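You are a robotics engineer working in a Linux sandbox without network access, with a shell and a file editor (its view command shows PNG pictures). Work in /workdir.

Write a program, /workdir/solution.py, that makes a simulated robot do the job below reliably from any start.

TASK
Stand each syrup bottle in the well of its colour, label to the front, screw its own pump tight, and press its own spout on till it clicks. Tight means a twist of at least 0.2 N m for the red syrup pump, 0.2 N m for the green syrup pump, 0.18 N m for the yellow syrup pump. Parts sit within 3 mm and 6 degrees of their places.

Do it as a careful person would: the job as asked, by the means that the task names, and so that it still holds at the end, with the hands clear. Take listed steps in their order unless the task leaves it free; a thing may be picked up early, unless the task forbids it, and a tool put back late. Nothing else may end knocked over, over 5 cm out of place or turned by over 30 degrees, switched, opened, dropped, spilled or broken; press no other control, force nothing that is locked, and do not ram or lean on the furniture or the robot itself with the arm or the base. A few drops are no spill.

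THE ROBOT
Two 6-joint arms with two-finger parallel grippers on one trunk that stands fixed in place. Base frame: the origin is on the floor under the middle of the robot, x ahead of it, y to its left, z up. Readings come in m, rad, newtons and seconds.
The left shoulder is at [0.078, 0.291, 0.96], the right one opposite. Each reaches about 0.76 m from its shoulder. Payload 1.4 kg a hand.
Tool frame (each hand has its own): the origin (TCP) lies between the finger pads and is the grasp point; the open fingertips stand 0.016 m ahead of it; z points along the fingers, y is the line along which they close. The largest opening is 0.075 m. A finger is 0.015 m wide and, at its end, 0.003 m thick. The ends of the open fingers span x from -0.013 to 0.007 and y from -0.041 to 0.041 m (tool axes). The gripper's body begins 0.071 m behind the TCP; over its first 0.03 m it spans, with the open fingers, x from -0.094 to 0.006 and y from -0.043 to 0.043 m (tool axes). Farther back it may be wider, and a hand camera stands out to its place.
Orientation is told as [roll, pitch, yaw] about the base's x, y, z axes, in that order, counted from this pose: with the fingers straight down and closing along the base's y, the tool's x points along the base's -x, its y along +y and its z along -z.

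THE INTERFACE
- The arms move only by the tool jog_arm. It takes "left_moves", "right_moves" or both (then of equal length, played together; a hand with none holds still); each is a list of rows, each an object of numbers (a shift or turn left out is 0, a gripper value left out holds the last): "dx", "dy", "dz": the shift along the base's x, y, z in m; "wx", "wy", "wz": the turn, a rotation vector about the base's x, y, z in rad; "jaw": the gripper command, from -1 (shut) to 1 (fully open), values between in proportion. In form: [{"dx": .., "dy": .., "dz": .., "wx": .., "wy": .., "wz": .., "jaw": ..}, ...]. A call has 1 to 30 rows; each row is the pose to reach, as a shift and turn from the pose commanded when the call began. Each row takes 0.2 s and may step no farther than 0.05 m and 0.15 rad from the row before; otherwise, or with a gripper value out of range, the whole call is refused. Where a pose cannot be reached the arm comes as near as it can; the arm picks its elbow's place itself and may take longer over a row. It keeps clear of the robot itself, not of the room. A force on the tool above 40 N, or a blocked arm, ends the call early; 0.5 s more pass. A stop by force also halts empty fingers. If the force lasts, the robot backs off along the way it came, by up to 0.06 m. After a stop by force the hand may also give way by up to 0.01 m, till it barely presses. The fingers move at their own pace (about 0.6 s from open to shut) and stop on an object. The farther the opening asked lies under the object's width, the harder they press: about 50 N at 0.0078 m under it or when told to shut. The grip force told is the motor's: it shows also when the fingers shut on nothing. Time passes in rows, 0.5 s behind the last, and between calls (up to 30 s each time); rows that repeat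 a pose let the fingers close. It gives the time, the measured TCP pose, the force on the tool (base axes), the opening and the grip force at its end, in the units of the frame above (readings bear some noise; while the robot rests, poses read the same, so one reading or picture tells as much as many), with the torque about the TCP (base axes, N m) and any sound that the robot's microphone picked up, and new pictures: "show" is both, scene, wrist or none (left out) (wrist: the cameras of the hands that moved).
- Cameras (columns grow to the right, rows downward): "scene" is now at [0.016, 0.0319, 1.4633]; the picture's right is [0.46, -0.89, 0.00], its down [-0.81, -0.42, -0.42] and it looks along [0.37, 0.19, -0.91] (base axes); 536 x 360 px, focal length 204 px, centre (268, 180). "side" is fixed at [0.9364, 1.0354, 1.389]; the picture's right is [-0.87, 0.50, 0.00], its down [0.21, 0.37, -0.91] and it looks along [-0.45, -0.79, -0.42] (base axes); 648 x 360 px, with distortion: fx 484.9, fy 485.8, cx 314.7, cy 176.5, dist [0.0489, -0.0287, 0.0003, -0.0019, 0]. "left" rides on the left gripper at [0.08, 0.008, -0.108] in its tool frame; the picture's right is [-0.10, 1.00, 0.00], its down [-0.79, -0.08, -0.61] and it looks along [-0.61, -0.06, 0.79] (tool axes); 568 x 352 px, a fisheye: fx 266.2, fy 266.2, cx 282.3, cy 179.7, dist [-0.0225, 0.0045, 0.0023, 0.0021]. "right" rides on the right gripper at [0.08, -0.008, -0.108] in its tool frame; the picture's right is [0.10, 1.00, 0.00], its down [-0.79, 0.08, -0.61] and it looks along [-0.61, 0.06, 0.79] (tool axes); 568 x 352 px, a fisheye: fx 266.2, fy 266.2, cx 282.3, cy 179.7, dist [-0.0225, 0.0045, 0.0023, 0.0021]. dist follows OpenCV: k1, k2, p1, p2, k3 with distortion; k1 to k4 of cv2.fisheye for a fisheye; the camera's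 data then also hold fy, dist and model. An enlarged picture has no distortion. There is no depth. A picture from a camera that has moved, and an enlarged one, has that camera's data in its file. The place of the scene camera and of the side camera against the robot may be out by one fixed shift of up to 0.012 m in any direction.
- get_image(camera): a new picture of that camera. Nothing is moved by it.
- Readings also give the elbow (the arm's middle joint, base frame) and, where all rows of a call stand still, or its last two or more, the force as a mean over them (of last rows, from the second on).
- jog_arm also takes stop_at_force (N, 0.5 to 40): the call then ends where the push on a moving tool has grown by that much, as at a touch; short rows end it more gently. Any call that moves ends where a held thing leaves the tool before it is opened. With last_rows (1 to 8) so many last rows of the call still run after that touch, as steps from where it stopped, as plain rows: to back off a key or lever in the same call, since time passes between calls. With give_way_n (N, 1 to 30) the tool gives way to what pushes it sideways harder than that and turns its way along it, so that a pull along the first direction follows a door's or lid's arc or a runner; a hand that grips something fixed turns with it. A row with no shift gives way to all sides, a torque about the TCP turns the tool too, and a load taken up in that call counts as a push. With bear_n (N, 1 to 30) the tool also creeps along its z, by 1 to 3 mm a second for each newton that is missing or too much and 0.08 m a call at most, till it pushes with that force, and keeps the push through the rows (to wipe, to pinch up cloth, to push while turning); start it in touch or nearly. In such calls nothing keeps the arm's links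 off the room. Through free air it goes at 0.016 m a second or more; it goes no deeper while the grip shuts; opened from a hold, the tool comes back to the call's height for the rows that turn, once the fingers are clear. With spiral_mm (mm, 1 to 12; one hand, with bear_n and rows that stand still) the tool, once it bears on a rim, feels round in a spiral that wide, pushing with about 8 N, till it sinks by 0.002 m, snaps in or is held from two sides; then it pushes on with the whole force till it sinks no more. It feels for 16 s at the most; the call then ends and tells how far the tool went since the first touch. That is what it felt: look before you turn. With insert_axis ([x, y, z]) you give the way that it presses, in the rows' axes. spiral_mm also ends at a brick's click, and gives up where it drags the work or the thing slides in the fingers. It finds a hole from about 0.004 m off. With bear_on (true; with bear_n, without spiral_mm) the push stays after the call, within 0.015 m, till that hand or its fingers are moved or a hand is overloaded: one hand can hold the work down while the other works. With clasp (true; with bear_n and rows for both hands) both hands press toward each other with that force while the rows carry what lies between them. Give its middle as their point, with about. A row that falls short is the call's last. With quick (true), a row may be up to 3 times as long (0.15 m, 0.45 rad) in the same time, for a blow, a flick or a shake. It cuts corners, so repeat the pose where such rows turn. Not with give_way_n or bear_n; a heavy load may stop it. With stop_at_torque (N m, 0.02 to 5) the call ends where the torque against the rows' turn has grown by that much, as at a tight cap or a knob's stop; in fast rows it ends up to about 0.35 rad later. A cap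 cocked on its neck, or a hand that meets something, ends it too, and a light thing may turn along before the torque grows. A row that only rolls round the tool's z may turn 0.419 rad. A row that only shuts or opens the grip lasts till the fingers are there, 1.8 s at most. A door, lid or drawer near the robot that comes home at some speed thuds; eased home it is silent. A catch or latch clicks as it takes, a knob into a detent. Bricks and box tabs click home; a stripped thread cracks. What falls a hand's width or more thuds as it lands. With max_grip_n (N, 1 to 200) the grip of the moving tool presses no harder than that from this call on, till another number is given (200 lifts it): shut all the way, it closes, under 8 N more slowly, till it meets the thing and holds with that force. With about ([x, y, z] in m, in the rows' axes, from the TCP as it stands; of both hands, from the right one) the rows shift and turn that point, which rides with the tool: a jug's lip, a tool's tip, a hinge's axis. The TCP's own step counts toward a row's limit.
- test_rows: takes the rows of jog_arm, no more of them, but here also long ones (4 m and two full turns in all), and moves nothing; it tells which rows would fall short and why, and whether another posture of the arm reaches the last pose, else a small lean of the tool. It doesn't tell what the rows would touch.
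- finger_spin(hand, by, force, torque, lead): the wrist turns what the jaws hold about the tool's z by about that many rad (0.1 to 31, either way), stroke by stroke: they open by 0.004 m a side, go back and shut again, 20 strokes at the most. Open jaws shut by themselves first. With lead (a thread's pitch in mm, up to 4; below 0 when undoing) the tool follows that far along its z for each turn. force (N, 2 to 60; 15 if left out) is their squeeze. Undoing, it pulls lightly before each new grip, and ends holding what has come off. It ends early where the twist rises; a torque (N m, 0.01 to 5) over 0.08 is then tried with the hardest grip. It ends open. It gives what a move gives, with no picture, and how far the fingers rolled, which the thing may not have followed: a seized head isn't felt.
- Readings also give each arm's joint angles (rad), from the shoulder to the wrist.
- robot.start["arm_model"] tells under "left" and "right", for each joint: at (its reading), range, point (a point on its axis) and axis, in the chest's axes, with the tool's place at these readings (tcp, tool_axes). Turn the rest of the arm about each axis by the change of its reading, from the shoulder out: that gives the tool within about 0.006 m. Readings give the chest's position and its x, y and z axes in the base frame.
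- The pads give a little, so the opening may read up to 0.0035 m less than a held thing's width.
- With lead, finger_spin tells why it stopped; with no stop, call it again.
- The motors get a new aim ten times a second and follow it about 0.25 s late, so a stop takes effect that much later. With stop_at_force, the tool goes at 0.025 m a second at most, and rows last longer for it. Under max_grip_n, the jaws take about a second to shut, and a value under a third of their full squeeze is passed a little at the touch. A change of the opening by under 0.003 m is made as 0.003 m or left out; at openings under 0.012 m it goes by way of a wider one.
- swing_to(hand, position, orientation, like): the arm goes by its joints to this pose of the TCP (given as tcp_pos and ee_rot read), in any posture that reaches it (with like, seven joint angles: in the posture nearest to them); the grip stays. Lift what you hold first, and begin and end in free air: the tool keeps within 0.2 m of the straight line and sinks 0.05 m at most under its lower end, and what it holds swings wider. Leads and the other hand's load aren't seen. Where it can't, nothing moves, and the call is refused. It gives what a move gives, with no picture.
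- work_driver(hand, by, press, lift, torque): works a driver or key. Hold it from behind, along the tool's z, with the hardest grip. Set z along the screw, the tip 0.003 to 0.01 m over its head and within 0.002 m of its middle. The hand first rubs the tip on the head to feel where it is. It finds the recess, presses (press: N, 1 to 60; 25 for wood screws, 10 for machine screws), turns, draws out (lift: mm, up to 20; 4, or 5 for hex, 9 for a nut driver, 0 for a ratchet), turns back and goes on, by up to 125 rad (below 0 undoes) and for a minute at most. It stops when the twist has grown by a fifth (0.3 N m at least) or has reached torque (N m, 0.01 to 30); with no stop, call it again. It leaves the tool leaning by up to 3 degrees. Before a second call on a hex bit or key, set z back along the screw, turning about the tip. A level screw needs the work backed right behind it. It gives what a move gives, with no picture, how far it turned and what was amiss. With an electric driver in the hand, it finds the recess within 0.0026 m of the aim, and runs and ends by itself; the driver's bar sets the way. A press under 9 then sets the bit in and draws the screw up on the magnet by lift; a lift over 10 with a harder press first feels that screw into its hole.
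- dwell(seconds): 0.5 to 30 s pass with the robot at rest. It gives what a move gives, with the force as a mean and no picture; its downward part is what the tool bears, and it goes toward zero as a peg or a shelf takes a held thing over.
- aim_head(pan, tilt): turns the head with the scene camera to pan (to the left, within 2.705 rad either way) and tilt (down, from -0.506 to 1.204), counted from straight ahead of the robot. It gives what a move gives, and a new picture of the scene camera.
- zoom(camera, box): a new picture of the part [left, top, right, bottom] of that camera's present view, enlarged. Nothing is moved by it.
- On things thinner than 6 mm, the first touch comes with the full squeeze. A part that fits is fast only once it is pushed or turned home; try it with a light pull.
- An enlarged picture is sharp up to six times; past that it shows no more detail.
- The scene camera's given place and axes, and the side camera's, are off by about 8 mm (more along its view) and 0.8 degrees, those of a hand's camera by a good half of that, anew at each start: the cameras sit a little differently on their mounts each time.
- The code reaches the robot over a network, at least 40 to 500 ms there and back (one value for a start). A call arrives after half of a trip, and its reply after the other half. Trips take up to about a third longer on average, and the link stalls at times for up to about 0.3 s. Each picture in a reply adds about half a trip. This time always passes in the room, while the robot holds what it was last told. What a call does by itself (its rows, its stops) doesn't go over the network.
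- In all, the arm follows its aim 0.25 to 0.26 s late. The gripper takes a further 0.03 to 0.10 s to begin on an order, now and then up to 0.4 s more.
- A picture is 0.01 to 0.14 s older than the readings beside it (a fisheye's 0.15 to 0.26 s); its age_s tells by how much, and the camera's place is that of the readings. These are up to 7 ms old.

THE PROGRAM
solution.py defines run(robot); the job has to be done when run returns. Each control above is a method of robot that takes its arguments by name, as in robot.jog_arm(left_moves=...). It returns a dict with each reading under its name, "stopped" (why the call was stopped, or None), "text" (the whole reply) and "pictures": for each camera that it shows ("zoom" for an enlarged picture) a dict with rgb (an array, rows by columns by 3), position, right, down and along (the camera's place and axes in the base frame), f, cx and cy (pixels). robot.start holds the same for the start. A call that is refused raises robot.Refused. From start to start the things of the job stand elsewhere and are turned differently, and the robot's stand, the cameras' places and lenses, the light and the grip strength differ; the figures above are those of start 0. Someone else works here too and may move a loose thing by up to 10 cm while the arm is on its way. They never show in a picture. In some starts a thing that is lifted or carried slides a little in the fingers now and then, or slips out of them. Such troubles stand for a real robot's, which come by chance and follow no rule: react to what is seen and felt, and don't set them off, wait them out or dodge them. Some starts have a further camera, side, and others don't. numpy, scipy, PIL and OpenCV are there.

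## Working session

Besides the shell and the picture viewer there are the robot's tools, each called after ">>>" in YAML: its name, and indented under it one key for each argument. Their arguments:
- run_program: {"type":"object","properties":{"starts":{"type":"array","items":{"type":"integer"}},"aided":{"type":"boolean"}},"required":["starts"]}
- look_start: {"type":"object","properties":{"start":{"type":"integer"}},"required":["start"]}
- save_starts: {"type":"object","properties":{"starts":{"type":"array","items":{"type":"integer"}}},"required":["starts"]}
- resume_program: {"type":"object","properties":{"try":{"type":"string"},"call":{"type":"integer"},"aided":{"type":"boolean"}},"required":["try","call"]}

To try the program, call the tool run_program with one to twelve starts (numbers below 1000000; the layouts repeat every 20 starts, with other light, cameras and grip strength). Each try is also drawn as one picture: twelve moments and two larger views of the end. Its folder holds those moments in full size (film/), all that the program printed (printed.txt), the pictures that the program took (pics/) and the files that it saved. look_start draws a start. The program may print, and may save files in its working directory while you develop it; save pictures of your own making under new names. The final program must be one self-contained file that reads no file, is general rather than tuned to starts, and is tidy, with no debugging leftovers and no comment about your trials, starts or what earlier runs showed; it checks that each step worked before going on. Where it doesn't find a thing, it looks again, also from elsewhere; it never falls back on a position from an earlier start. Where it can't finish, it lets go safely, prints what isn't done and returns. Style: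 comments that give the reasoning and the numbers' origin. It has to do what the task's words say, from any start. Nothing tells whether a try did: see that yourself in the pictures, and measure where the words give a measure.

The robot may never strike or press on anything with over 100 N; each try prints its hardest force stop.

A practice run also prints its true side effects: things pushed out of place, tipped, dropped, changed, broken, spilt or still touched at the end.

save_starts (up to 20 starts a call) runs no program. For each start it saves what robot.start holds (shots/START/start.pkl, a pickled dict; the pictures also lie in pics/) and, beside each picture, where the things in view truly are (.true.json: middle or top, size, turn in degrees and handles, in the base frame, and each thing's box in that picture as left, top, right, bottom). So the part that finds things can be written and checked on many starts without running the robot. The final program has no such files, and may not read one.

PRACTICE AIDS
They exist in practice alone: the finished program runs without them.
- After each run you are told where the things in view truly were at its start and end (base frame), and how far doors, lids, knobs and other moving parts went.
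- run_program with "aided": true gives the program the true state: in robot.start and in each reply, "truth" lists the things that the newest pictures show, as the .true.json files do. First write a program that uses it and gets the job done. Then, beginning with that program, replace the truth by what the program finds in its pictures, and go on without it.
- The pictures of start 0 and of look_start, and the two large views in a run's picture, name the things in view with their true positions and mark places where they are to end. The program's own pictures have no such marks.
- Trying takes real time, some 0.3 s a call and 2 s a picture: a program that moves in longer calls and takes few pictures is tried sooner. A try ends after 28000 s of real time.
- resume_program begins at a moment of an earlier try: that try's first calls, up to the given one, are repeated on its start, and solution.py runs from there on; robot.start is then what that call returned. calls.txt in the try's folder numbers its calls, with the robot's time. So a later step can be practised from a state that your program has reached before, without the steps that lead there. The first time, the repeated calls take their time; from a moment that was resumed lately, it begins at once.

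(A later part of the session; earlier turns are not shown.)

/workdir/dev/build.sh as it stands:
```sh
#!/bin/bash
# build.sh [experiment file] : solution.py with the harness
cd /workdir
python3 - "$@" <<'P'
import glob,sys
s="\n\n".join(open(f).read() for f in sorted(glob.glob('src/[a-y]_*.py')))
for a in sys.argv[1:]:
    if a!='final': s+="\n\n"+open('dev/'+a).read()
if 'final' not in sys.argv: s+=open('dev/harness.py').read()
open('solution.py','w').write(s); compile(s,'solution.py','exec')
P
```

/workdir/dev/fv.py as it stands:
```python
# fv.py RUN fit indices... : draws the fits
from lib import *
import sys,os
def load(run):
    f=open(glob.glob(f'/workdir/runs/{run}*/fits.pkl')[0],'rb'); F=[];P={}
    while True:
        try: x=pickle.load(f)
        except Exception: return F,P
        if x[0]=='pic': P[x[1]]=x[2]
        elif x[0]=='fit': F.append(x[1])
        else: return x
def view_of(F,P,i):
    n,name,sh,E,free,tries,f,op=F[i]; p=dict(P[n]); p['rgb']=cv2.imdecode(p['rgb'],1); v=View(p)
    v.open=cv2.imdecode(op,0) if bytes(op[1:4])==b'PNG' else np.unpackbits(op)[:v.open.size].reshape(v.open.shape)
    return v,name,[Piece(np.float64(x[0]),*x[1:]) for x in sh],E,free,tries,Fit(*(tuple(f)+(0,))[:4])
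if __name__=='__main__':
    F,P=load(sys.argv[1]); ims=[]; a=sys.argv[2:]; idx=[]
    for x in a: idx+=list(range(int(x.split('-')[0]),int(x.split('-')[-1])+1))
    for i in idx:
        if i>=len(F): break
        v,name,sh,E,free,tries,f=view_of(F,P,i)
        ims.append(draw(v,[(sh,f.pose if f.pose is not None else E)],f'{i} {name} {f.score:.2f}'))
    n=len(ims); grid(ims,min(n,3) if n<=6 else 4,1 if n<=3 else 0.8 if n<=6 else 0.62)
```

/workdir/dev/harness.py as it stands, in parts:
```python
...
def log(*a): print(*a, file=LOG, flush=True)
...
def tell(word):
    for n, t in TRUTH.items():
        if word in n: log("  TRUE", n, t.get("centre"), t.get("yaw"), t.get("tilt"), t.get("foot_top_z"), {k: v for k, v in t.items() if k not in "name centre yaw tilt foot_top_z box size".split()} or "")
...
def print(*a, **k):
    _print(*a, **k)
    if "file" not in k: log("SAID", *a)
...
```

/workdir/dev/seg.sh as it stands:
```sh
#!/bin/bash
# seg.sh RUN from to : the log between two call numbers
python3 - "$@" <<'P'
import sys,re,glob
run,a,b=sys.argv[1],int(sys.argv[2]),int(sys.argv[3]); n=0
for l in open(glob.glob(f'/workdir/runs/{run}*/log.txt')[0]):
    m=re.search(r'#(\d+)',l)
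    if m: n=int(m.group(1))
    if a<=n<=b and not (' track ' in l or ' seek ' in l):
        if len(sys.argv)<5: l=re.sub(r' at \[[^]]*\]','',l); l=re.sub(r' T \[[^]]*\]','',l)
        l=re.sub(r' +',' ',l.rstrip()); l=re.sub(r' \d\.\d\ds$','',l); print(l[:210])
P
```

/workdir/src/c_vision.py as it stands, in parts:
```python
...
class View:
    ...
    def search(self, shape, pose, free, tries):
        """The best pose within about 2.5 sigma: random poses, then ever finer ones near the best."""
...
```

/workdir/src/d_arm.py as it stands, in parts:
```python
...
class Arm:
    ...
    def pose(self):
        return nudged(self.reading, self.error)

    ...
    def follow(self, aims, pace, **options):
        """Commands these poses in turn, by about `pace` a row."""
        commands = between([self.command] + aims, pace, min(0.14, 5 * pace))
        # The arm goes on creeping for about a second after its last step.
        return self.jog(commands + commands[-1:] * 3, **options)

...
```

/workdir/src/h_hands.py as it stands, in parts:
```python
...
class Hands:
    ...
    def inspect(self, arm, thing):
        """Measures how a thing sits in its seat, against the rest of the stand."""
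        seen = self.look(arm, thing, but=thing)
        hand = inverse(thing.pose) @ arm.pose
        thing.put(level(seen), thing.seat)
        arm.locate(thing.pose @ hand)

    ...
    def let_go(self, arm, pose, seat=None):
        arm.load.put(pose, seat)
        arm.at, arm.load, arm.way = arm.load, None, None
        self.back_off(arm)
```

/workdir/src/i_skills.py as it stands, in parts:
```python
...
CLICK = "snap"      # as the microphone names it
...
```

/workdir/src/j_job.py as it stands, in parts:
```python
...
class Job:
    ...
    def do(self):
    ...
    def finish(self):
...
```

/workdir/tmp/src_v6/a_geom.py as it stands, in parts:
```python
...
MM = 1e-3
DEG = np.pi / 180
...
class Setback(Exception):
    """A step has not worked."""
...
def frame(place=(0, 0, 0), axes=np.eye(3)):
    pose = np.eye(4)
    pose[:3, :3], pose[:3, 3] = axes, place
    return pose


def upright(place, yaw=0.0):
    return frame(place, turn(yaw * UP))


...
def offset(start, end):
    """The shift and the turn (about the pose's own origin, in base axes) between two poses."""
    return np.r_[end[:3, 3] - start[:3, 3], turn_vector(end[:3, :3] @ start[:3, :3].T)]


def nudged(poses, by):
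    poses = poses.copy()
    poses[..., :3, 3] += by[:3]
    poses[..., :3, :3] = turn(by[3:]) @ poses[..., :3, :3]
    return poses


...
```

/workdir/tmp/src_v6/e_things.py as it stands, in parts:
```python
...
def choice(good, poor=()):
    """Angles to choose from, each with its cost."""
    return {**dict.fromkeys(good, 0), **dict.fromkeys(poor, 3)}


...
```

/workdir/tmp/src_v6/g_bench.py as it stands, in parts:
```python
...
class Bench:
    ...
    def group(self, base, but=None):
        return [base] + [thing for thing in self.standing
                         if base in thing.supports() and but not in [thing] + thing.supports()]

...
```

```bash
cd /workdir; ls dev; for f in dev/x2[0-9].py; do echo "## $f"; head -40 $f; done | cut -c1-200 | tail -120
```

```text
ba.py
base.py
build.sh
d1.py
d2.py
d3.py
d4.py
d5.py
d6.py
dims.py
e1.py
e2.py
e3.py
e4.py
e5.py
ed.py
fd.py
fv.py
fv2.py
gb1.py
gb2.py
gb3.py
gba.py
harness.py
kin.py
lib.py
look.py
mont.py
rb.py
reach.py
rect.py
seg.sh
slides.py
summ.py
summ2.py
t1.py
t10.py
t11.py
t12.py
t13.py
t14.py
t15.py
t16.py
t2.py
t20.py
t21.py
t22.py
t23.py
t24.py
t3.py
t30.py
t31.py
t32.py
t33.py
t34.py
t35.py
t36.py
t37.py
t38.py
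t4.py
t40.py
t41.py
t42.py
t5.py
t50.py
t51.py
t52.py
t53.py
t6.py
t60.py
t61.py
t62.py
t63.py
t64.py
t7.py
t8.py
t9.py
v0.py
wells.py
wl.py
x1.py
x10.py
x11.py
x12.py
x13.py
x2.py
x20.py
x21.py
x22.py
x23.py
x24.py
x3.py
x4.py
x5.py
x6.py
x7.py
x8.py
x9.py
    job.wide = View(robot.aim_head(pan=0.2, tilt=1.0)["pictures"]["scene"]); job.survey()
    stand = bench.stand; arm = hands.arms[0]
    for colour in sorted(COLOURS, key=lambda c: -np.linalg.norm((stand.pose @ well(c))[:2, 3] - arm.base[:2])):
        bottle = bench.parts["bottle", colour]
        try: leg = next_leg([arm], bottle, bench.goals(bottle), [], bench.columns(bottle)); break
        except Setback: pass
    hands.pick_up(arm, bottle, leg.grip); rest = leg.rest
    def hand(corner, lean, inset, depth):
        foot = corner * BOTTLE_WIDTH / 2
        leaning = turn(lean * DEG * unit(np.cross(UP, corner)))
        return (rest.pose @ frame(foot - corner * inset * MM + (WELL_DEPTH - depth * MM) * UP, leaning) @ frame(-foot) @ inverse(arm.hold))
    def ease(corner):
        poses = np.array([hand(corner, 13, -3, 6), hand(corner, 13, 15, -28)])
        gap = gaps(hands.bench.columns(), poses, hand_balls(arm.opening)).min()
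        return (min(arm.room(poses).min() / (10 * DEG), gap / (10 * MM), 1) - 0.1 * corner @ heading(azimuth_of(inverse(arm.hold))))
    corners = sorted(box((-1, 1), (-1, 1), (0,)), key=ease, reverse=True)
    corners = corners[:1] + [corner for corner in corners[1:] if ease(corner) > 0.3]
    hands.draw_near(arm, stand, hand(corners[0], 13, 15, -28), raised(rest.pose, WELL_DEPTH)[:3, 3])
    V = {"A": ([(13, 3.5, 1), (13, -4, 7)], [(13, -4, 13)], [(6, -4, 18)], [(0, 0, 24)], [(0, 0, 33)]),
         "B": ([(13, 3.5, 1), (13, -8, 6)], [(13, -8, 14)], [(6, -8, 19)], [(1, -4, 24)], [(0, 0, 33)]),
         "C": ([(13, 3.5, 2), (13, -11, 6)], [(13, -11, 14)], [(6, -11, 19)], [(1, -6, 24)], [(0, 0, 33)])}
    def where(corner):
        c = carry(inverse(rest.pose) @ arm.load_pose, corner * BOTTLE_WIDTH / 2)
        return np.r_[(BOTTLE_WIDTH / 2 - c[:2] * corner[:2]), WELL_DEPTH - c[2]] / MM
    r = np.linalg.norm(rest.pose[:2, 3] - arm.base[:2])
    for ci, corner in enumerate(corners[:3]):
        for name in V:
            s0 = np.array(TRUTH["syrup stand"]["centre"])
            for station in ((13, 15, -22), (13, 15, -10), (13, 8.5, -3)):
                arm.move([hand(corner, *station)], 3 * MM, stop_at_force=12); hands.look(arm, stand)
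            bottle.seat = stand; txt = str(where(corner).round(0)); F = []; hold = arm.hold
            for k, stages in enumerate(V[name]):
                stop = arm.move([hand(corner, *stage) for stage in stages], 1.5 * MM, True, stop_at_force=12)
                F.append("%.0f/%.0f" % (np.hypot(*arm.force[:2]), arm.force[2]))
                if k == 1 or stop or k == 4:
                    error = arm.error
                    with contextlib.suppress(Setback): hands.look(arm, stand)
## dev/x22.py
def experiment(robot):
    import json
    robot = robot.r
    def pos(r): return np.array(r["left_tcp_pos"]) * 1e3, np.array(r["left_ee_rot"])
    r = robot.jog_arm(left_moves=[{"dx": 0}] * 4); print("zero", *pos(r), [k for k in r if "reach" in k])
    r = robot.jog_arm(left_moves=[{"dx": 0.02 * k} for k in (1, 2, 3, 4, 5, 6, 7, 7, 7, 7)]); print("+140x", *pos(r), [k for k in r if "reach" in k])
    t = robot.test_rows(left_moves=[{"dx": -0.02 * k} for k in range(1, 13)]); print(t["text"][:700], list(t))
    axes = Rotation.from_euler("xyz", r["left_ee_rot"]).as_matrix() @ FINGERS_DOWN
    now = frame(r["left_tcp_pos"], axes)
    out = []
    for b, z, tilt, rel in itertools.product((-75, -50, -25, 0, 30, 60), (0.76, 0.86, 0.96, 1.06), (-20, 10, 30, 50), (-60, 0, 60)):
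        poses = [frame(np.array([0.078, 0.291, z]) + rr * heading(b * DEG), hand_axes((b + rel) * DEG, tilt * DEG)) for rr in np.arange(0.40, 0.105, -0.01)]
        t = robot.test_rows(left_moves=[dict(zip(ROW, offset(now, p).tolist())) for p in poses])
        out.append((b, z, tilt, rel, t["text"]))
    json.dump(out, open("map.json", "w"))
## dev/x23.py
def experiment(robot):
    job = Job(robot); hands, bench = job.hands, job.bench
    for arm in hands.arms: hands.calibrate(arm); hands.park(arm)
    job.wide = View(robot.aim_head(pan=0.2, tilt=1.0)["pictures"]["scene"]); job.survey()
    rng = np.random.default_rng(int(abs(robot.start["right_tcp_pos"][1]) * 1e5) + int(robot.start["left_force"][0] * 10 + 50))
    parts = [bench.parts["spout", c] for c in COLOURS] + [bench.parts["pump", c] for c in rng.permutation(COLOURS)[:2]] + [bench.parts["bottle", rng.choice(COLOURS)]]
    for part in parts:
        try:
            z = {"spout": 0.915, "pump": 0.96, "bottle": 0.83}[part.kind]; y0 = part.pose[1, 3]; y1 = bench.stand.pose[1, 3]
            y = rng.uniform(min(y0, y1) + 0.03, max(y0, y1) + (0.3 if part.kind != "bottle" else 0))
            spot = [rng.uniform(0.36, 0.5), y, z]
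            goals = [Rest(upright(spot, a * DEG), None) for a in range(0, 360, 30)]
            leg = next_leg(hands.arms, part, goals, [], bench.columns(part))
            hands.pick_up(leg.arm, part, leg.grip)
            hands.travel(leg.arm, leg.rest.pose @ inverse(leg.arm.hold))
            leg.arm.load = leg.arm.way = leg.arm.at = None; part.put(None)
            leg.arm.grip(KINDS[part.kind].width + GAP); robot.dwell(seconds=2)
            hands.park(leg.arm)
            log("DROP", part, np.array(spot) * 1e3)
        except Setback as s:
            job.recover(s)
            if job.holder(): break
    for arm in hands.arms: hands.park(arm)
    r = robot.get_image(camera="scene")
    views = job.head_views()
    pickle.dump(([v.picture_ for v in views], job.wide.picture_, TRUTH, {str(t): (t.pose, str(t.seat)) for t in bench.standing}), open("fallen.pkl", "wb"))
    for n, t in TRUTH.items():
        if "corner" not in n: log("END", n, t["centre"], t.get("yaw"), t.get("tilt"), {k: v for k, v in t.items() if k not in "name centre yaw tilt box".split()})
## dev/x24.py
def experiment(robot):
    job = Job(robot); hands, bench = job.hands, job.bench
    rng = np.random.default_rng(int(abs(robot.start["right_tcp_pos"][1]) * 1e5) + int(robot.start["left_force"][0] * 10 + 50))
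    todo = {"bottle": rng.integers(1, 3), "pump": 0}; carry_ = job.carry
    def carry2(part, goals, rests):
        if part.kind in todo and not job.holder():
            todo[part.kind] -= 1
            if todo[part.kind] < 0:
                del todo[part.kind]
                spots = [s for s in bench.free_spots(job.views) if s.pose[1, 3] > -0.05 and s.pose[0, 3] > 0.36]
                spots = sorted(spots, key=lambda s: s.cost + rng.uniform(0, 1))[:4]
                up, lean = (0.125, 12) if part.kind == "pump" else (0.03, 30)
                goals = [Rest(upright(s.pose[:3, 3] + up * UP, a * DEG), None) for s in spots for a in range(0, 360, 30)]
                leg = next_leg(hands.arms, part, goals, [], bench.columns(part))
                hands.pick_up(leg.arm, part, leg.grip)
                for k in range(20):
                    pose = nudged(leg.rest.pose, np.r_[0, 0, 0, lean * DEG * heading(rng.uniform(0, 6.3))])
                    try: hands.travel(leg.arm, pose @ inverse(leg.arm.hold)); break
                    except Setback: pass
                leg.arm.load = leg.arm.way = leg.arm.at = None; part.put(None)
                leg.arm.grip(0.075); robot.dwell(seconds=2)
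                leg.arm.move([raised(backed(leg.arm.pose, 0.03), 0.05)], touching=True)
                log("DROP", part, f"#{N[0]}")
                raise Setback(f"{part} dropped on purpose")
        return carry_(part, goals, rests)
    job.carry = carry2
    tighten_ = globals()["tighten"]
    def tighten2(hands, pump):
        if "pump" not in todo and all(p.seat for p in bench.parts.values() if p.kind == "pump"): raise StopIteration
        return tighten_(hands, pump)
    def tighten2(hands, pump): pump.fast = True
    globals()["tighten"] = tighten2
    stage_ = job.stage
    job.stage = lambda kind: kind != "spout" and stage_(kind)
    try: job.do()
    except Setback as s: print(s)
    finally: job.finish()
```

```bash
cd /workdir; cat > dev/x25.py <<'E'
def experiment(robot):
    rng = np.random.default_rng(int(abs(robot.start["right_tcp_pos"][1]) * 1e5) + int(robot.start["left_force"][0] * 10 + 50))
    press_, done = globals()["press_home"], set()
    def press2(hands, arm, rest):
        spout, stem = arm.load, rest.pose[:3, 3]
        if spout in done or CLICK in arm.heard:
            press_(hands, arm, rest); tell(f"{spout.colour} pump spout"); return
        done.add(spout)
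        skew = rng.choice([-14, -8, 0, 8, 14]) * DEG
        by = offset(arm.pose, upright(stem, skew) @ frame(-stem) @ arm.pose)
        arm.follow([nudged(arm.command, by)], 3 * MM, touching=True)
        hands.let_go(arm, rest.pose, rest.seat)
        spout.fast = CLICK in arm.heard
        hands.inspect(arm, spout); log("SPUN", skew / DEG, spout.fast); tell(f"{spout.colour} pump spout"); tell("syrup stand")
        if not spout.fast: raise Setback(f"{spout} spun on purpose")
    globals()["press_home"] = press2
    job = Job(robot)
    try: job.do()
    except Setback as s: print(s)
    finally: job.finish()
E
dev/build.sh x25.py
```

```text
(no output)
```

>>> run_program:
  starts: [132,133,134,135,136,137,138,139,140,141,142,143]
  aided: true

```text
start 132: the program ran to its end; ended at 1998 s after 888 calls; force stops 0; side effects: none; picture: runs/050_start132/film.png
truly, at the start (base frame, m): syrup stand middle [0.48, 0.168, 0.749], turned -113.0 degrees; red syrup bottle middle [0.435, 0.455, 0.794], turned -90.0 degrees; green syrup bottle middle [0.52, 0.375, 0.794], turned -90.0 degrees; yellow syrup bottle middle [0.35, 0.375, 0.794], turned -90.0 degrees; red syrup pump middle [0.535, -0.13, 0.807], turned -87.0 degrees; red pump spout middle [0.358, -0.054, 0.745], turned -87.0 degrees; green syrup pump middle [0.365, -0.138, 0.807], turned -87.0 degrees; green pump spout middle [0.443, -0.05, 0.745], turned -87.0 degrees; yellow syrup pump middle [0.45, -0.134, 0.807], turned -87.0 degrees; yellow pump spout middle [0.528, -0.046, 0.745], turned -87.0 degrees; syrup bottle tray middle [0.435, 0.415, 0.735], turned -90.0 degrees; syrup pump tray middle [0.448, -0.092, 0.781], turned -87.0 degrees
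truly, at the end (base frame, m): syrup stand middle [0.481, 0.168, 0.749], turned -113.0 degrees; red syrup bottle middle [0.514, 0.246, 0.799], turned -113.0 degrees; green syrup bottle middle [0.481, 0.168, 0.799], turned -113.0 degrees; yellow syrup bottle middle [0.448, 0.089, 0.799], turned -113.0 degrees; red syrup pump middle [0.514, 0.246, 0.818], turned -83.0 degrees; red pump spout middle [0.5, 0.252, 0.889], turned -112.0 degrees; green syrup pump middle [0.481, 0.168, 0.818], turned -23.0 degrees; green pump spout middle [0.468, 0.174, 0.889], turned -114.0 degrees; yellow syrup pump middle [0.448, 0.089, 0.818], turned -53.0 degrees; yellow pump spout middle [0.435, 0.095, 0.889], turned -113.0 degrees; syrup bottle tray middle [0.435, 0.415, 0.736], turned -90.0 degrees
the red spout spun on purpose
the green spout spun on purpose
the yellow spout spun on purpose
All three bottles are done.

start 133: the program ran to its end; ended at 2182 s after 920 calls; force stops 0; side effects: none; picture: runs/050_start133/film.png
truly, at the start (base frame, m): syrup stand middle [0.476, 0.057, 0.749], turned -150.0 degrees; red syrup bottle middle [0.487, 0.363, 0.794], turned -104.0 degrees; green syrup bottle middle [0.551, 0.265, 0.794], turned -104.0 degrees; yellow syrup bottle middle [0.386, 0.305, 0.794], turned -104.0 degrees; red syrup pump middle [0.573, -0.227, 0.807], turned -95.0 degrees; red pump spout middle [0.408, -0.128, 0.745], turned -95.0 degrees; green syrup pump middle [0.404, -0.212, 0.807], turned -95.0 degrees; green pump spout middle [0.493, -0.135, 0.745], turned -95.0 degrees; yellow syrup pump middle [0.488, -0.219, 0.807], turned -95.0 degrees; yellow pump spout middle [0.578, -0.143, 0.745], turned -95.0 degrees; syrup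 bottle tray middle [0.478, 0.324, 0.735], turned -104.0 degrees; syrup pump tray middle [0.492, -0.177, 0.781], turned -95.0 degrees
truly, at the end (base frame, m): syrup stand middle [0.476, 0.057, 0.749], turned -150.0 degrees; red syrup bottle middle [0.55, 0.099, 0.799], turned -150.0 degrees; green syrup bottle middle [0.476, 0.057, 0.799], turned -150.0 degrees; yellow syrup bottle middle [0.402, 0.014, 0.799], turned -151.0 degrees; red syrup pump middle [0.55, 0.099, 0.818], turned -62.0 degrees; red pump spout middle [0.543, 0.111, 0.889], turned -149.0 degrees; green syrup pump middle [0.476, 0.057, 0.818], turned -45.0 degrees; green pump spout middle [0.469, 0.07, 0.889], turned -149.0 degrees; yellow syrup pump middle [0.402, 0.014, 0.818], turned -46.0 degrees; yellow pump spout middle [0.396, 0.027, 0.889], turned -154.0 degrees; syrup bottle tray middle [0.478, 0.324, 0.736], turned -104.0 degrees
the red spout spun on purpose
the green spout spun on purpose
the yellow spout spun on purpose
All three bottles are done.

start 134: the program ran to its end; ended at 1986 s after 977 calls; force stops 0; side effects: none; picture: runs/050_start134/film.png
truly, at the start (base frame, m): syrup stand middle [0.497, 0.172, 0.749], turned -100.0 degrees; red syrup bottle middle [0.475, 0.461, 0.794], turned -175.0 degrees; green syrup bottle middle [0.549, 0.389, 0.794], turned -86.0 degrees; yellow syrup bottle middle [0.379, 0.378, 0.794], turned -86.0 degrees; red syrup pump middle [0.584, -0.123, 0.807], turned -87.0 degrees; red pump spout middle [0.407, -0.048, 0.745], turned -87.0 degrees; green syrup pump middle [0.414, -0.132, 0.807], turned -87.0 degrees; green pump spout middle [0.499, -0.049, 0.745], turned 72.0 degrees; yellow syrup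 pump middle [0.499, -0.127, 0.807], turned -87.0 degrees; yellow pump spout middle [0.577, -0.039, 0.745], turned -87.0 degrees; syrup bottle tray middle [0.462, 0.424, 0.735], turned -86.0 degrees; syrup pump tray middle [0.497, -0.085, 0.781], turned -87.0 degrees
truly, at the end (base frame, m): syrup stand middle [0.497, 0.172, 0.749], turned -100.0 degrees; red syrup bottle middle [0.511, 0.256, 0.799], turned -100.0 degrees; green syrup bottle middle [0.497, 0.172, 0.799], turned -100.0 degrees; yellow syrup bottle middle [0.483, 0.088, 0.799], turned -100.0 degrees; red syrup pump middle [0.511, 0.256, 0.818], turned -51.0 degrees; red pump spout middle [0.497, 0.258, 0.889], turned -99.0 degrees; green syrup pump middle [0.497, 0.172, 0.818], turned -70.0 degrees; green pump spout middle [0.482, 0.174, 0.889], turned -98.0 degrees; yellow syrup pump middle [0.483, 0.088, 0.818], turned -40.0 degrees; yellow pump spout middle [0.468, 0.091, 0.889], turned -100.0 degrees; syrup bottle tray middle [0.462, 0.424, 0.736], turned -86.0 degrees
no arm can take the red pump to its place
no arm can take the red pump to its place
the red spout spun on purpose
the green spout spun on purpose
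the yellow spout spun on purpose
All three bottles are done.

start 135: the program ran to its end; ended at 2028 s after 959 calls; force stops 0; side effects: none; picture: runs/050_start135/film.png
truly, at the start (base frame, m): syrup stand middle [0.432, 0.065, 0.749], turned 29.0 degrees; red syrup bottle middle [0.475, 0.369, 0.794], turned -95.0 degrees; green syrup bottle middle [0.552, 0.282, 0.794], turned -95.0 degrees; yellow syrup bottle middle [0.383, 0.297, 0.794], turned -95.0 degrees; red syrup pump middle [0.588, -0.212, 0.807], turned -84.0 degrees; red pump spout middle [0.407, -0.146, 0.745], turned -84.0 degrees; green syrup pump middle [0.419, -0.229, 0.807], turned -84.0 degrees; green pump spout middle [0.492, -0.137, 0.745], turned -84.0 degrees; yellow syrup pump middle [0.503, -0.22, 0.807], turned -84.0 degrees; yellow pump spout middle [0.576, -0.128, 0.745], turned -84.0 degrees; syrup bottle tray middle [0.471, 0.329, 0.735], turned -95.0 degrees; syrup pump tray middle [0.499, -0.179, 0.781], turned -84.0 degrees
truly, at the end (base frame, m): syrup stand middle [0.433, 0.065, 0.749], turned 29.0 degrees; red syrup bottle middle [0.358, 0.024, 0.799], turned 27.0 degrees; green syrup bottle middle [0.433, 0.065, 0.799], turned 28.0 degrees; yellow syrup bottle middle [0.508, 0.105, 0.799], turned 29.0 degrees; red syrup pump middle [0.358, 0.024, 0.818], turned -63.0 degrees; red pump spout middle [0.366, 0.011, 0.889], turned 30.0 degrees; green syrup pump middle [0.433, 0.065, 0.818], turned -47.0 degrees; green pump spout middle [0.44, 0.052, 0.889], turned 29.0 degrees; yellow syrup pump middle [0.508, 0.105, 0.818], turned -31.0 degrees; yellow pump spout middle [0.514, 0.092, 0.889], turned 27.0 degrees; syrup bottle tray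 middle [0.471, 0.329, 0.736], turned -95.0 degrees; syrup pump tray middle [0.501, -0.179, 0.782], turned -84.0 degrees
the yellow spout spun on purpose
the green spout spun on purpose
the red spout spun on purpose
All three bottles are done.

start 136: the program ran to its end; ended at 1734 s after 891 calls; force stops 0; side effects: none; picture: runs/050_start136/film.png
truly, at the start (base frame, m): syrup stand middle [0.476, 0.056, 0.749], turned -120.0 degrees; red syrup bottle middle [0.502, 0.348, 0.794], turned -95.0 degrees; green syrup bottle middle [0.58, 0.261, 0.794], turned -95.0 degrees; yellow syrup bottle middle [0.411, 0.275, 0.794], turned -95.0 degrees; red syrup pump middle [0.574, -0.238, 0.807], turned -89.0 degrees; red pump spout middle [0.399, -0.158, 0.745], turned -89.0 degrees; green syrup pump middle [0.404, -0.242, 0.807], turned -89.0 degrees; green pump spout middle [0.484, -0.156, 0.745], turned -89.0 degrees; yellow syrup pump middle [0.489, -0.24, 0.807], turned -89.0 degrees; yellow pump spout middle [0.569, -0.154, 0.745], turned -89.0 degrees; syrup bottle tray middle [0.499, 0.308, 0.735], turned -95.0 degrees; syrup pump tray middle [0.488, -0.198, 0.781], turned -89.0 degrees
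truly, at the end (base frame, m): syrup stand middle [0.476, 0.056, 0.749], turned -120.0 degrees; red syrup bottle middle [0.518, 0.129, 0.799], turned -120.0 degrees; green syrup bottle middle [0.476, 0.056, 0.799], turned -121.0 degrees; yellow syrup bottle middle [0.434, -0.018, 0.799], turned -120.0 degrees; red syrup pump middle [0.518, 0.129, 0.818], turned -91.0 degrees; red pump spout middle [0.506, 0.136, 0.889], turned -120.0 degrees; green syrup pump middle [0.476, 0.056, 0.818], turned -47.0 degrees; green pump spout middle [0.464, 0.063, 0.889], turned -120.0 degrees; yellow syrup pump middle [0.434, -0.018, 0.818], turned -46.0 degrees; yellow pump spout middle [0.422, -0.011, 0.889], turned -118.0 degrees; syrup bottle tray middle [0.499, 0.308, 0.736], turned -95.0 degrees
the red spout spun on purpose
the green spout spun on purpose
the yellow spout spun on purpose
All three bottles are done.

start 137: the program ran to its end; ended at 2191 s after 1105 calls; force stops 0; side effects: none; picture: runs/050_start137/film.png
truly, at the start (base frame, m): syrup stand middle [0.435, 0.083, 0.749], turned 35.0 degrees; red syrup bottle middle [0.477, 0.369, 0.794], turned -93.0 degrees; green syrup bottle middle [0.558, 0.285, 0.794], turned -93.0 degrees; yellow syrup bottle middle [0.389, 0.293, 0.794], turned -93.0 degrees; red syrup pump middle [0.569, -0.188, 0.807], turned -75.0 degrees; red pump spout middle [0.38, -0.153, 0.745], turned -75.0 degrees; green syrup pump middle [0.405, -0.233, 0.807], turned -75.0 degrees; green pump spout middle [0.462, -0.13, 0.745], turned -75.0 degrees; yellow syrup pump middle [0.487, -0.211, 0.807], turned -75.0 degrees; yellow pump spout middle [0.544, -0.108, 0.745], turned -75.0 degrees; syrup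 pump tray middle [0.476, -0.17, 0.781], turned -75.0 degrees; syrup bottle tray middle [0.475, 0.329, 0.735], turned -93.0 degrees
truly, at the end (base frame, m): syrup stand middle [0.435, 0.084, 0.749], turned 35.0 degrees; red syrup bottle middle [0.365, 0.035, 0.799], turned 33.0 degrees; green syrup bottle middle [0.435, 0.083, 0.799], turned 34.0 degrees; yellow syrup bottle middle [0.505, 0.132, 0.799], turned 33.0 degrees; red syrup pump middle [0.365, 0.035, 0.818], turned -57.0 degrees; red pump spout middle [0.374, 0.023, 0.889], turned 35.0 degrees; green syrup pump middle [0.435, 0.083, 0.818], turned -56.0 degrees; green pump spout middle [0.444, 0.071, 0.889], turned 35.0 degrees; yellow syrup pump middle [0.505, 0.132, 0.818], turned 140.0 degrees; yellow pump spout middle [0.514, 0.12, 0.889], turned 37.0 degrees; syrup bottle tray middle [0.475, 0.329, 0.736], turned -93.0 degrees
the green bottle has slid to the fingertips, and is put back
the red bottle has slid to the fingertips, and is put back
the yellow spout spun on purpose
the green spout spun on purpose
the red spout spun on purpose
All three bottles are done.

start 138: the program ran to its end; ended at 2040 s after 976 calls; force stops 0; side effects: none; picture: runs/050_start138/film.png
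truly, at the start (base frame, m): syrup stand middle [0.483, 0.059, 0.749], turned 148.0 degrees; red syrup bottle middle [0.495, 0.352, 0.794], turned -94.0 degrees; green syrup bottle middle [0.575, 0.267, 0.794], turned -94.0 degrees; yellow syrup bottle middle [0.405, 0.278, 0.794], turned -94.0 degrees; red syrup pump middle [0.581, -0.222, 0.807], turned -93.0 degrees; red pump spout middle [0.413, -0.129, 0.745], turned -93.0 degrees; green syrup pump middle [0.412, -0.213, 0.807], turned -93.0 degrees; green pump spout middle [0.498, -0.133, 0.745], turned -93.0 degrees; yellow syrup pump middle [0.497, -0.217, 0.807], turned -93.0 degrees; yellow pump spout middle [0.583, -0.138, 0.745], turned -93.0 degrees; syrup bottle tray middle [0.493, 0.312, 0.735], turned -94.0 degrees; syrup pump tray middle [0.499, -0.175, 0.781], turned -93.0 degrees
truly, at the end (base frame, m): syrup stand middle [0.483, 0.059, 0.749], turned 148.0 degrees; red syrup bottle middle [0.556, 0.015, 0.799], turned 148.0 degrees; green syrup bottle middle [0.483, 0.059, 0.799], turned 148.0 degrees; yellow syrup bottle middle [0.411, 0.104, 0.799], turned 146.0 degrees; red syrup pump middle [0.556, 0.015, 0.818], turned -92.0 degrees; red pump spout middle [0.564, 0.027, 0.889], turned 146.0 degrees; green syrup pump middle [0.483, 0.059, 0.818], turned -60.0 degrees; green pump spout middle [0.49, 0.072, 0.889], turned 151.0 degrees; yellow syrup pump middle [0.411, 0.104, 0.818], turned -49.0 degrees; yellow pump spout middle [0.418, 0.117, 0.889], turned 150.0 degrees; syrup bottle tray middle [0.493, 0.312, 0.736], turned -94.0 degrees
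the red spout spun on purpose
the green spout spun on purpose
the yellow spout spun on purpose
All three bottles are done.

start 139: the program ran to its end; ended at 1907 s after 981 calls; force stops 0; side effects: none; picture: runs/050_start139/film.png
truly, at the start (base frame, m): syrup stand middle [0.521, 0.067, 0.749], turned -139.0 degrees; red syrup bottle middle [0.481, 0.357, 0.794], turned -99.0 degrees; green syrup bottle middle [0.553, 0.265, 0.794], turned -99.0 degrees; yellow syrup bottle middle [0.385, 0.291, 0.794], turned -99.0 degrees; red syrup pump middle [0.576, -0.239, 0.807], turned -92.0 degrees; red pump spout middle [0.407, -0.148, 0.745], turned -92.0 degrees; green syrup pump middle [0.406, -0.232, 0.807], turned -92.0 degrees; green pump spout middle [0.492, -0.152, 0.745], turned -92.0 degrees; yellow syrup pump middle [0.491, -0.236, 0.807], turned -92.0 degrees; yellow pump spout middle [0.577, -0.155, 0.745], turned -92.0 degrees; syrup bottle tray middle [0.475, 0.318, 0.735], turned -99.0 degrees; syrup pump tray middle [0.493, -0.194, 0.781], turned -92.0 degrees
truly, at the end (base frame, m): syrup stand middle [0.521, 0.067, 0.749], turned -139.0 degrees; red syrup bottle middle [0.585, 0.123, 0.799], turned -139.0 degrees; green syrup bottle middle [0.521, 0.067, 0.799], turned -139.0 degrees; yellow syrup bottle middle [0.458, 0.01, 0.799], turned -139.0 degrees; red syrup pump middle [0.585, 0.123, 0.818], turned -63.0 degrees; red pump spout middle [0.575, 0.134, 0.889], turned -136.0 degrees; green syrup pump middle [0.521, 0.067, 0.818], turned -48.0 degrees; green pump spout middle [0.511, 0.078, 0.889], turned -139.0 degrees; yellow syrup pump middle [0.458, 0.01, 0.818], turned -49.0 degrees; yellow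 pump spout middle [0.447, 0.021, 0.889], turned -134.0 degrees; syrup bottle tray middle [0.475, 0.318, 0.736], turned -99.0 degrees
no arm can take the red pump to its place
no arm can take the red pump to its place
the red spout spun on purpose
the green spout spun on purpose
the yellow spout spun on purpose
All three bottles are done.

start 140: the program ran to its end; ended at 1738 s after 948 calls; force stops 0; side effects: none; picture: runs/050_start140/film.png
truly, at the start (base frame, m): syrup stand middle [0.437, 0.131, 0.749], turned -140.0 degrees; red syrup bottle middle [0.436, 0.424, 0.794], turned -83.0 degrees; green syrup bottle middle [0.531, 0.356, 0.794], turned -83.0 degrees; yellow syrup bottle middle [0.363, 0.334, 0.794], turned -83.0 degrees; red syrup pump middle [0.532, -0.193, 0.807], turned -90.0 degrees; red pump spout middle [0.36, -0.108, 0.745], turned -90.0 degrees; green syrup pump middle [0.362, -0.192, 0.807], turned -90.0 degrees; green pump spout middle [0.473, -0.108, 0.745], turned 173.0 degrees; yellow syrup pump middle [0.447, -0.192, 0.807], turned -90.0 degrees; yellow pump spout middle [0.53, -0.109, 0.745], turned -90.0 degrees; syrup pump tray middle [0.448, -0.15, 0.781], turned -90.0 degrees; syrup bottle tray middle [0.442, 0.384, 0.735], turned -83.0 degrees
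truly, at the end (base frame, m): syrup stand middle [0.437, 0.131, 0.749], turned -140.0 degrees; red syrup bottle middle [0.502, 0.185, 0.799], turned -140.0 degrees; green syrup bottle middle [0.437, 0.131, 0.799], turned -141.0 degrees; yellow syrup bottle middle [0.372, 0.076, 0.799], turned -140.0 degrees; red syrup pump middle [0.502, 0.185, 0.818], turned -22.0 degrees; red pump spout middle [0.493, 0.197, 0.889], turned -141.0 degrees; green syrup pump middle [0.437, 0.131, 0.818], turned -51.0 degrees; green pump spout middle [0.427, 0.142, 0.889], turned -138.0 degrees; yellow syrup pump middle [0.372, 0.076, 0.818], turned -50.0 degrees; yellow pump spout middle [0.363, 0.087, 0.889], turned -141.0 degrees; syrup bottle tray middle [0.442, 0.384, 0.736], turned -83.0 degrees
no arm can take the red pump to its place
no arm can take the red pump to its place
the red spout spun on purpose
the green spout spun on purpose
the yellow spout spun on purpose
All three bottles are done.

start 141: the program ran to its end; ended at 2282 s after 1005 calls; force stops 0; side effects: none; picture: runs/050_start141/film.png
truly, at the start (base frame, m): syrup stand middle [0.419, 0.119, 0.749], turned 162.0 degrees; red syrup bottle middle [0.431, 0.446, 0.794], turned -77.0 degrees; green syrup bottle middle [0.532, 0.387, 0.794], turned -77.0 degrees; yellow syrup bottle middle [0.366, 0.349, 0.794], turned -77.0 degrees; red syrup pump middle [0.518, -0.133, 0.807], turned -87.0 degrees; red pump spout middle [0.342, -0.058, 0.745], turned -87.0 degrees; green syrup pump middle [0.349, -0.141, 0.807], turned -87.0 degrees; green pump spout middle [0.427, -0.053, 0.745], turned -87.0 degrees; yellow syrup pump middle [0.433, -0.137, 0.807], turned -87.0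 degrees; yellow pump spout middle [0.512, -0.049, 0.745], turned -87.0 degrees; syrup bottle tray middle [0.44, 0.407, 0.735], turned -77.0 degrees
truly, at the end (base frame, m): syrup stand middle [0.419, 0.119, 0.749], turned 162.0 degrees; red syrup bottle middle [0.5, 0.092, 0.799], turned 162.0 degrees; green syrup bottle middle [0.419, 0.118, 0.799], turned 160.0 degrees; yellow syrup bottle middle [0.338, 0.145, 0.799], turned 161.0 degrees; red syrup pump middle [0.5, 0.092, 0.818], turned -88.0 degrees; red pump spout middle [0.504, 0.106, 0.889], turned 163.0 degrees; green syrup pump middle [0.419, 0.118, 0.818], turned -64.0 degrees; green pump spout middle [0.424, 0.132, 0.889], turned 162.0 degrees; yellow syrup pump middle [0.338, 0.145, 0.818], turned -36.0 degrees; yellow pump spout middle [0.343, 0.159, 0.889], turned 162.0 degrees; syrup bottle tray middle [0.44, 0.407, 0.736], turned -77.0 degrees
the yellow bottle has slid to the fingertips, and is put back
the red spout spun on purpose
the green spout spun on purpose
the yellow spout spun on purpose
All three bottles are done.

start 142: the program ran to its end; ended at 1837 s after 922 calls; force stops 0; side effects: none; picture: runs/050_start142/film.png
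truly, at the start (base frame, m): syrup stand middle [0.493, 0.066, 0.749], turned -119.0 degrees; red syrup bottle middle [0.478, 0.369, 0.794], turned -101.0 degrees; green syrup bottle middle [0.547, 0.274, 0.794], turned -101.0 degrees; yellow syrup bottle middle [0.38, 0.306, 0.794], turned -101.0 degrees; red syrup pump middle [0.568, -0.222, 0.807], turned -86.0 degrees; red pump spout middle [0.389, -0.152, 0.745], turned -86.0 degrees; green syrup pump middle [0.398, -0.236, 0.807], turned -86.0 degrees; green pump spout middle [0.474, -0.145, 0.745], turned -86.0 degrees; yellow syrup pump middle [0.483, -0.229, 0.807], turned -86.0 degrees; yellow pump spout middle [0.559, -0.139, 0.745], turned -86.0 degrees; syrup bottle tray middle [0.471, 0.329, 0.735], turned -101.0 degrees; syrup pump tray middle [0.48, -0.187, 0.781], turned -86.0 degrees
truly, at the end (base frame, m): syrup stand middle [0.493, 0.066, 0.749], turned -120.0 degrees; red syrup bottle middle [0.535, 0.14, 0.799], turned -120.0 degrees; green syrup bottle middle [0.492, 0.066, 0.799], turned -121.0 degrees; yellow syrup bottle middle [0.451, -0.008, 0.799], turned -119.0 degrees; red syrup pump middle [0.535, 0.14, 0.818], turned -91.0 degrees; red pump spout middle [0.523, 0.147, 0.889], turned -119.0 degrees; green syrup pump middle [0.492, 0.066, 0.818], turned -61.0 degrees; green pump spout middle [0.48, 0.073, 0.889], turned -119.0 degrees; yellow syrup pump middle [0.451, -0.008, 0.818], turned -60.0 degrees; yellow pump spout middle [0.438, -0.001, 0.889], turned -118.0 degrees; syrup bottle tray middle [0.471, 0.329, 0.736], turned -101.0 degrees
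the red spout spun on purpose
the green spout spun on purpose
the yellow spout spun on purpose
All three bottles are done.

start 143: the program ran to its end; ended at 2206 s after 960 calls; force stops 0; side effects: none; picture: runs/050_start143/film.png
truly, at the start (base frame, m): syrup stand middle [0.48, 0.014, 0.749], turned -139.0 degrees; red syrup bottle middle [0.493, 0.319, 0.794], turned -87.0 degrees; green syrup bottle middle [0.582, 0.244, 0.794], turned -87.0 degrees; yellow syrup bottle middle [0.412, 0.235, 0.794], turned -87.0 degrees; red syrup pump middle [0.587, -0.269, 0.807], turned -94.0 degrees; red pump spout middle [0.42, -0.173, 0.745], turned -94.0 degrees; green syrup pump middle [0.417, -0.257, 0.807], turned -94.0 degrees; green pump spout middle [0.515, -0.196, 0.745], turned -77.0 degrees; yellow syrup pump middle [0.502, -0.263, 0.807], turned -94.0 degrees; yellow pump spout middle [0.59, -0.185, 0.745], turned -94.0 degrees; syrup bottle tray middle [0.495, 0.279, 0.735], turned -87.0 degrees; syrup pump tray middle [0.505, -0.221, 0.781], turned -94.0 degrees
truly, at the end (base frame, m): syrup stand middle [0.48, 0.014, 0.749], turned -139.0 degrees; red syrup bottle middle [0.545, 0.069, 0.799], turned -140.0 degrees; green syrup bottle middle [0.48, 0.014, 0.799], turned -140.0 degrees; yellow syrup bottle middle [0.415, -0.041, 0.799], turned -141.0 degrees; red syrup pump middle [0.545, 0.069, 0.818], turned -96.0 degrees; red pump spout middle [0.535, 0.08, 0.889], turned -139.0 degrees; green syrup pump middle [0.48, 0.014, 0.818], turned -50.0 degrees; green pump spout middle [0.471, 0.025, 0.889], turned -140.0 degrees; yellow syrup pump middle [0.415, -0.041, 0.818], turned -52.0 degrees; yellow pump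 spout middle [0.406, -0.03, 0.889], turned -140.0 degrees; syrup bottle tray middle [0.495, 0.279, 0.736], turned -87.0 degrees; syrup pump tray middle [0.506, -0.221, 0.782], turned -94.0 degrees
the red spout spun on purpose
the green spout spun on purpose
the yellow spout spun on purpose
All three bottles are done.
```

```bash
cd /workdir; for s in 133 139; do grep -n "SPUN\|TRUE.*spout\|SEEN.*spout\|OFF.*spout\|STEP press\|STEP take.*spout" runs/050_start$s/log.txt | tail -14 | cut -c1-150; done; dev/seg.sh 050_start139 950 981 x | grep -v fit | cut -c1-220
```

```text
1144:SEEN the green spout [-0.04 -0.17 34.24] yaw 1.2
1145:  TRUE green pump spout [0.469, 0.07, 0.889] -149.0 0 [0.878, 0.9] 
1150:STEP take #829 the yellow spout [ 584.44 -149.43  734.  ] right az -5 tilt 30
1175:STEP take #852 the yellow spout [385.19 134.72 730.  ] left az 41 tilt 30
1204:OFF the yellow spout [-1.23 -0.31 29.64] [0.22 0.1  0.02] F [0.4 0.8 1.1]
1210:OFF the yellow spout [-1.09 -0.6  16.95] [ 0.29 -0.07 -0.06] F [0.1 0.5 0.1]
1216:OFF the yellow spout [-1.26 -0.27 12.69] [ 0.3   0.02 -0.2 ] F [-0.2 -0.2 -0.2]
1228:SEEN the yellow spout [ 0.24 -0.04 35.33] yaw -14.2
1229:SPUN -14.0 False
1230:  TRUE yellow pump spout [0.398, 0.028, 0.89] -164.0 0 [0.879, 0.901] 
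1236:STEP take #893 the yellow spout [395.89   7.92 879.33] right az 70 tilt 30
1254:STEP press_home #908 the yellow spout to the yellow pump [396.09   8.05 878.  ] right az 84 tilt 30
1268:SEEN the yellow spout [-0.3  -0.14 33.7 ] yaw -3.4
1269:  TRUE yellow pump spout [0.396, 0.027, 0.889] -154.0 0 [0.878, 0.9] 
1205:SEEN the green spout [-0.44 -0.09 34.17] yaw 0.3
1206:  TRUE green pump spout [0.511, 0.078, 0.889] -139.0 0 [0.878, 0.9] 
1211:STEP take #894 the yellow spout [ 602.01 -155.69  734.  ] right az 0 tilt 30
1236:STEP take #916 the yellow spout [399.79 125.21 730.  ] left az 50 tilt 30
1263:OFF the yellow spout [-0.99  2.31 26.59] [ 0.19  0.29 -0.35] F [-1.1  1.3 -0.2]
1269:OFF the yellow spout [ 1.05 -0.06 20.35] [ 0.07  0.23 -0.43] F [-0.9 -0.1  1.3]
1275:OFF the yellow spout [-0.67 -0.45 12.65] [-0.02  0.32 -0.54] F [-0.1 -0.1 -0.1]
1287:SEEN the yellow spout [-0.2  -0.35 35.17] yaw 6.8
1288:SPUN 8.0 False
1289:  TRUE yellow pump spout [0.447, 0.02, 0.89] -132.0 0 [0.879, 0.901] 
1295:STEP take #955 the yellow spout [464.19   6.78 879.17] left az -41 tilt 30
1313:STEP press_home #970 the yellow spout to the yellow pump [464.1    7.18 878.  ] left az -46 tilt 30
1326:SEEN the yellow spout [-0.12 -0.41 33.99] yaw 0.4
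1327:  TRUE yellow pump spout [0.447, 0.021, 0.889] -134.0 0 [0.878, 0.9] 
SEEN the yellow spout [-0.2 -0.35 35.17] yaw 6.8
SPUN 8.0 False
 TRUE yellow pump spout [0.447, 0.02, 0.89] -132.0 0 [0.879, 0.901]
 TRUE syrup stand [0.521, 0.067, 0.749] -139.0 0 [0.73, 0.767]
SAID the yellow spout spun on purpose
 #952 t1855 l n17 to [-197.41 476.53 23.3 ] [ 0.59 12.81 60.69] at [218.3 507.8 999.7] w44.5 F [-0.7, -1.3, -0.3] T [0.01, 0.0, 0.01]
STEP take #955 the yellow spout [464.19 6.78 879.17] left az -41 tilt 30
 #956 t1863 l n21 to [ 160.65 -421.7 -16.65] [ -3.79 -16.94 -80.4 ] at [377.3 87.7 980.3] w44.5 F [-1.4, 1.3, -0.8] T [0.04, 0.02, 0.01]
 #958 t1867 l n11 to [ 46.9 -39.75 -0.68] [ 1.13 1.63 -0.59] at [428.3 45.6 982.8] w44.5 F [-1.8, 1.0, 0.8] T [0.01, -0.02, 0.01]
 #961 t1871 l n7 to [ 13.24 -15.12 -40.52] [ 0.85 0.66 -0.04] at [436.4 30.9 941.7] w44.5 F [-0.3, 0.5, 0.6] T [-0.02, 0.02, 0.01]
 #964 t1876 l n8 to [ 19.51 -14.74 -38.55] [ 0.17 -0.59 0.73] {'stop_at_force': 12} at [455.9 16.7 903.5] w44.5 F [-1.4, 0.6, -0.6] T [0.01, 0.0, -0.04]
 #967 t1880 l n5 to [ 1.22 -0.94 -0.32] [0. 0. 0.] at [457.8 15. 903.1] w44.5 F [-2.1, 1.2, -0.3] T [0.03, 0.01, -0.03]
 #968 t1881 l n3 to [0. 0. 0.] [0. 0. 0.] {'max_grip_n': 45} at [457.7 14.6 903.3] w26.6 F [-0.8, 1.4, 0.8] T [0.0, 0.05, 0.0]
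STEP press_home #970 the yellow spout to the yellow pump [464.1 7.18 878. ] left az -46 tilt 30
 #971 t1886 l n9 to [0.22 0.19 0. ] [-0. 0. -4.4] {'stop_at_torque': 0.25} at [460.9 15. 903.8] w26.6 F [-1.2, 1.1, -0.1] T [-0.02, -0.02, 0.02]
 #974 t1891 l n13 to [ -5.92 5.26 -12.62] [1.93 1.84 1.15] at [460.3 14. 901. ] w26.6 F [-3.5, 2.1, 10.8] T [0.05, 0.04, 0.02]
 #975 t1893 l n8 to [-3.35 2.58 -5.32] [0.74 0.96 0.03] at [459.9 14.4 899.2] w26.6 F [-2.5, 2.4, 16.1] T [0.08, 0.09, 0.0] {'heard': 'snap'}
 #976 t1897 l n15 to [ 8.39 -6.36 13.43] [-1.86 -2.45 -0.08] at [459.6 14.5 901.3] w26.6 F [-2.1, 1.4, 3.7] T [0.0, 0.05, -0.03]
 #977 t1898 l n3 to [0. 0. 0.] [0. 0. 0.] at [458.8 15.2 900.3] w43.7 F [0.9, -1.0, 1.3] T [-0.03, 0.01, 0.0]
 #978 t1901 l n10 to [-31.12 29.47 79.26] [-0.74 -0.53 0.38] at [429.5 43.9 974. ] w43.7 F [0.5, -1.0, -1.2] T [0.01, 0.02, 0.01]
SEEN the yellow spout [-0.12 -0.41 33.99] yaw 0.4
 TRUE yellow pump spout [0.447, 0.021, 0.889] -134.0 0 [0.878, 0.9]
 #981 t1907 l n17 to [-208.96 461.89 20.81] [ 4.32 13.98 83.88] at [219.3 508.5 998.3] w43.7 F [0.1, -0.6, -0.1] T [-0.01, -0.06, 0.05]
SAID All three bottles are done.
```

```bash
cd /workdir; dev/seg.sh 050_start139 968 981 | grep "fit" | cut -c1-200; cat > dev/t70.py <<'E'
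import re,glob,numpy as np
rows=[]
for f in sorted(glob.glob('/workdir/runs/050*/log.txt')):
    L=open(f).read().split('\n'); stand=None
    for l in L:
        m=re.search(r'TRUE syrup stand \[.*?\] (\S+)',l)
        if m: stand=float(m.group(1)); break
    for i,l in enumerate(L):
        m=re.match(r'SEEN the (\w+) spout .* yaw (\S+)',l)
        if m:
            for k in L[i+1:i+4]:
                t=re.search(r'TRUE \w+ pump spout \[.*?\] (\S+)',k)
                if t: rows.append((f[-16:-8],m.group(1),'SPUN' in L[i+1],float(m.group(2)),(float(t.group(1))-stand+180)%360-180)); break
a=np.array([r[2:] for r in rows],float)
for spun in (1,0):
    b=a[a[:,0]==spun]; print(spun,len(b),'seen-true',np.round(np.sort(b[:,1]-b[:,2]),1)); 
print('final',np.sort(a[a[:,0]==0,2]))
E
python3 dev/t70.py
```

```text
 fit626 #969 check_ f417 score 0.77 shown 0.65 m 0.86 d [ 0.81 0.45 -0.07] [-0.1 -0.09 -2.28]
 fit627 #969 look the stand f417 score 0.83 shown 0.76 m 0.83 d [-0.08 -0.88 0.06] [-0.07 0.09 0.09]
 fit628 #970 check_ f874 score 0.83 shown 0.65 m 0.90 d [-0.29 -0. 0.14] [ 0.13 -0.15 0.02]
 fit629 #970 look the yellow pump f874 score 0.98 shown 0.73 m 0.93 d [-0. -0.24 -0.05] [ 0.21 -0.14 -0. ]
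 fit630 #972 check_ f401 score 0.91 shown 0.66 m 0.92 d [ 0.04 0.06 -0.03] [-0.02 -0.05 -0.25]
 fit631 #972 look the stand f401 score 0.71 shown 0.73 m 0.75 d [-0.85 1.93 -0.89] [-0.33 -0.16 0.11]
 fit632 #973 check_ f848 score 0.90 shown 0.66 m 0.93 d [-0.09 -0.17 0.01] [0.02 0.04 0.63]
 fit633 #973 look the yellow pump f848 score 1.00 shown 0.73 m 0.88 d [ 0.65 -2.27 0.37] [ 0.61 -0.03 -0. ]
 fit634 #979 look the stand f452 score 0.92 shown 0.99 m 0.88 d [-2.55 1.31 1.06] [ 0.06 -0.79 0.09]
 fit635 #980 look the yellow spout f1389 score 0.72 shown 1.00 m 0.78 d [ 0.41 -0.22 -0. ] [0.08 0.03 0.37]
1 36 seen-true [-0.8 -0.5 -0.4 -0.4 -0.4 -0.3 -0.3 -0.3 -0.3 -0.3 -0.3 -0.2 -0.2 -0.2
 -0.2 -0.2 -0.2 -0.1 -0.1 -0.1  0.   0.   0.1  0.1  0.1  0.1  0.2  0.2
  0.4  0.4  0.5  0.5  0.5  0.6  0.7  5.7]
0 36 seen-true [-4.6 -1.  -0.9 -0.8 -0.7 -0.7 -0.6 -0.6 -0.6 -0.4 -0.4 -0.4 -0.4 -0.3
 -0.2 -0.1 -0.1  0.   0.1  0.1  0.2  0.2  0.2  0.3  0.3  0.3  0.4  0.4
  0.4  0.4  0.4  0.4  0.6  0.6  0.6  1. ]
final [-4. -2. -2. -1. -1. -1. -1. -1.  0.  0.  0.  0.  0.  0.  0.  0.  0.  0.
  0.  1.  1.  1.  1.  1.  1.  1.  1.  2.  2.  2.  2.  2.  2.  3.  3.  5.]
```

```bash
cd /workdir/dev; python3 fv.py 050_start139 630 632 635; python3 -c "
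from PIL import Image; im=Image.open('../tmp/a.png'); print(im.size)"
```

```text
(1704, 568)
```

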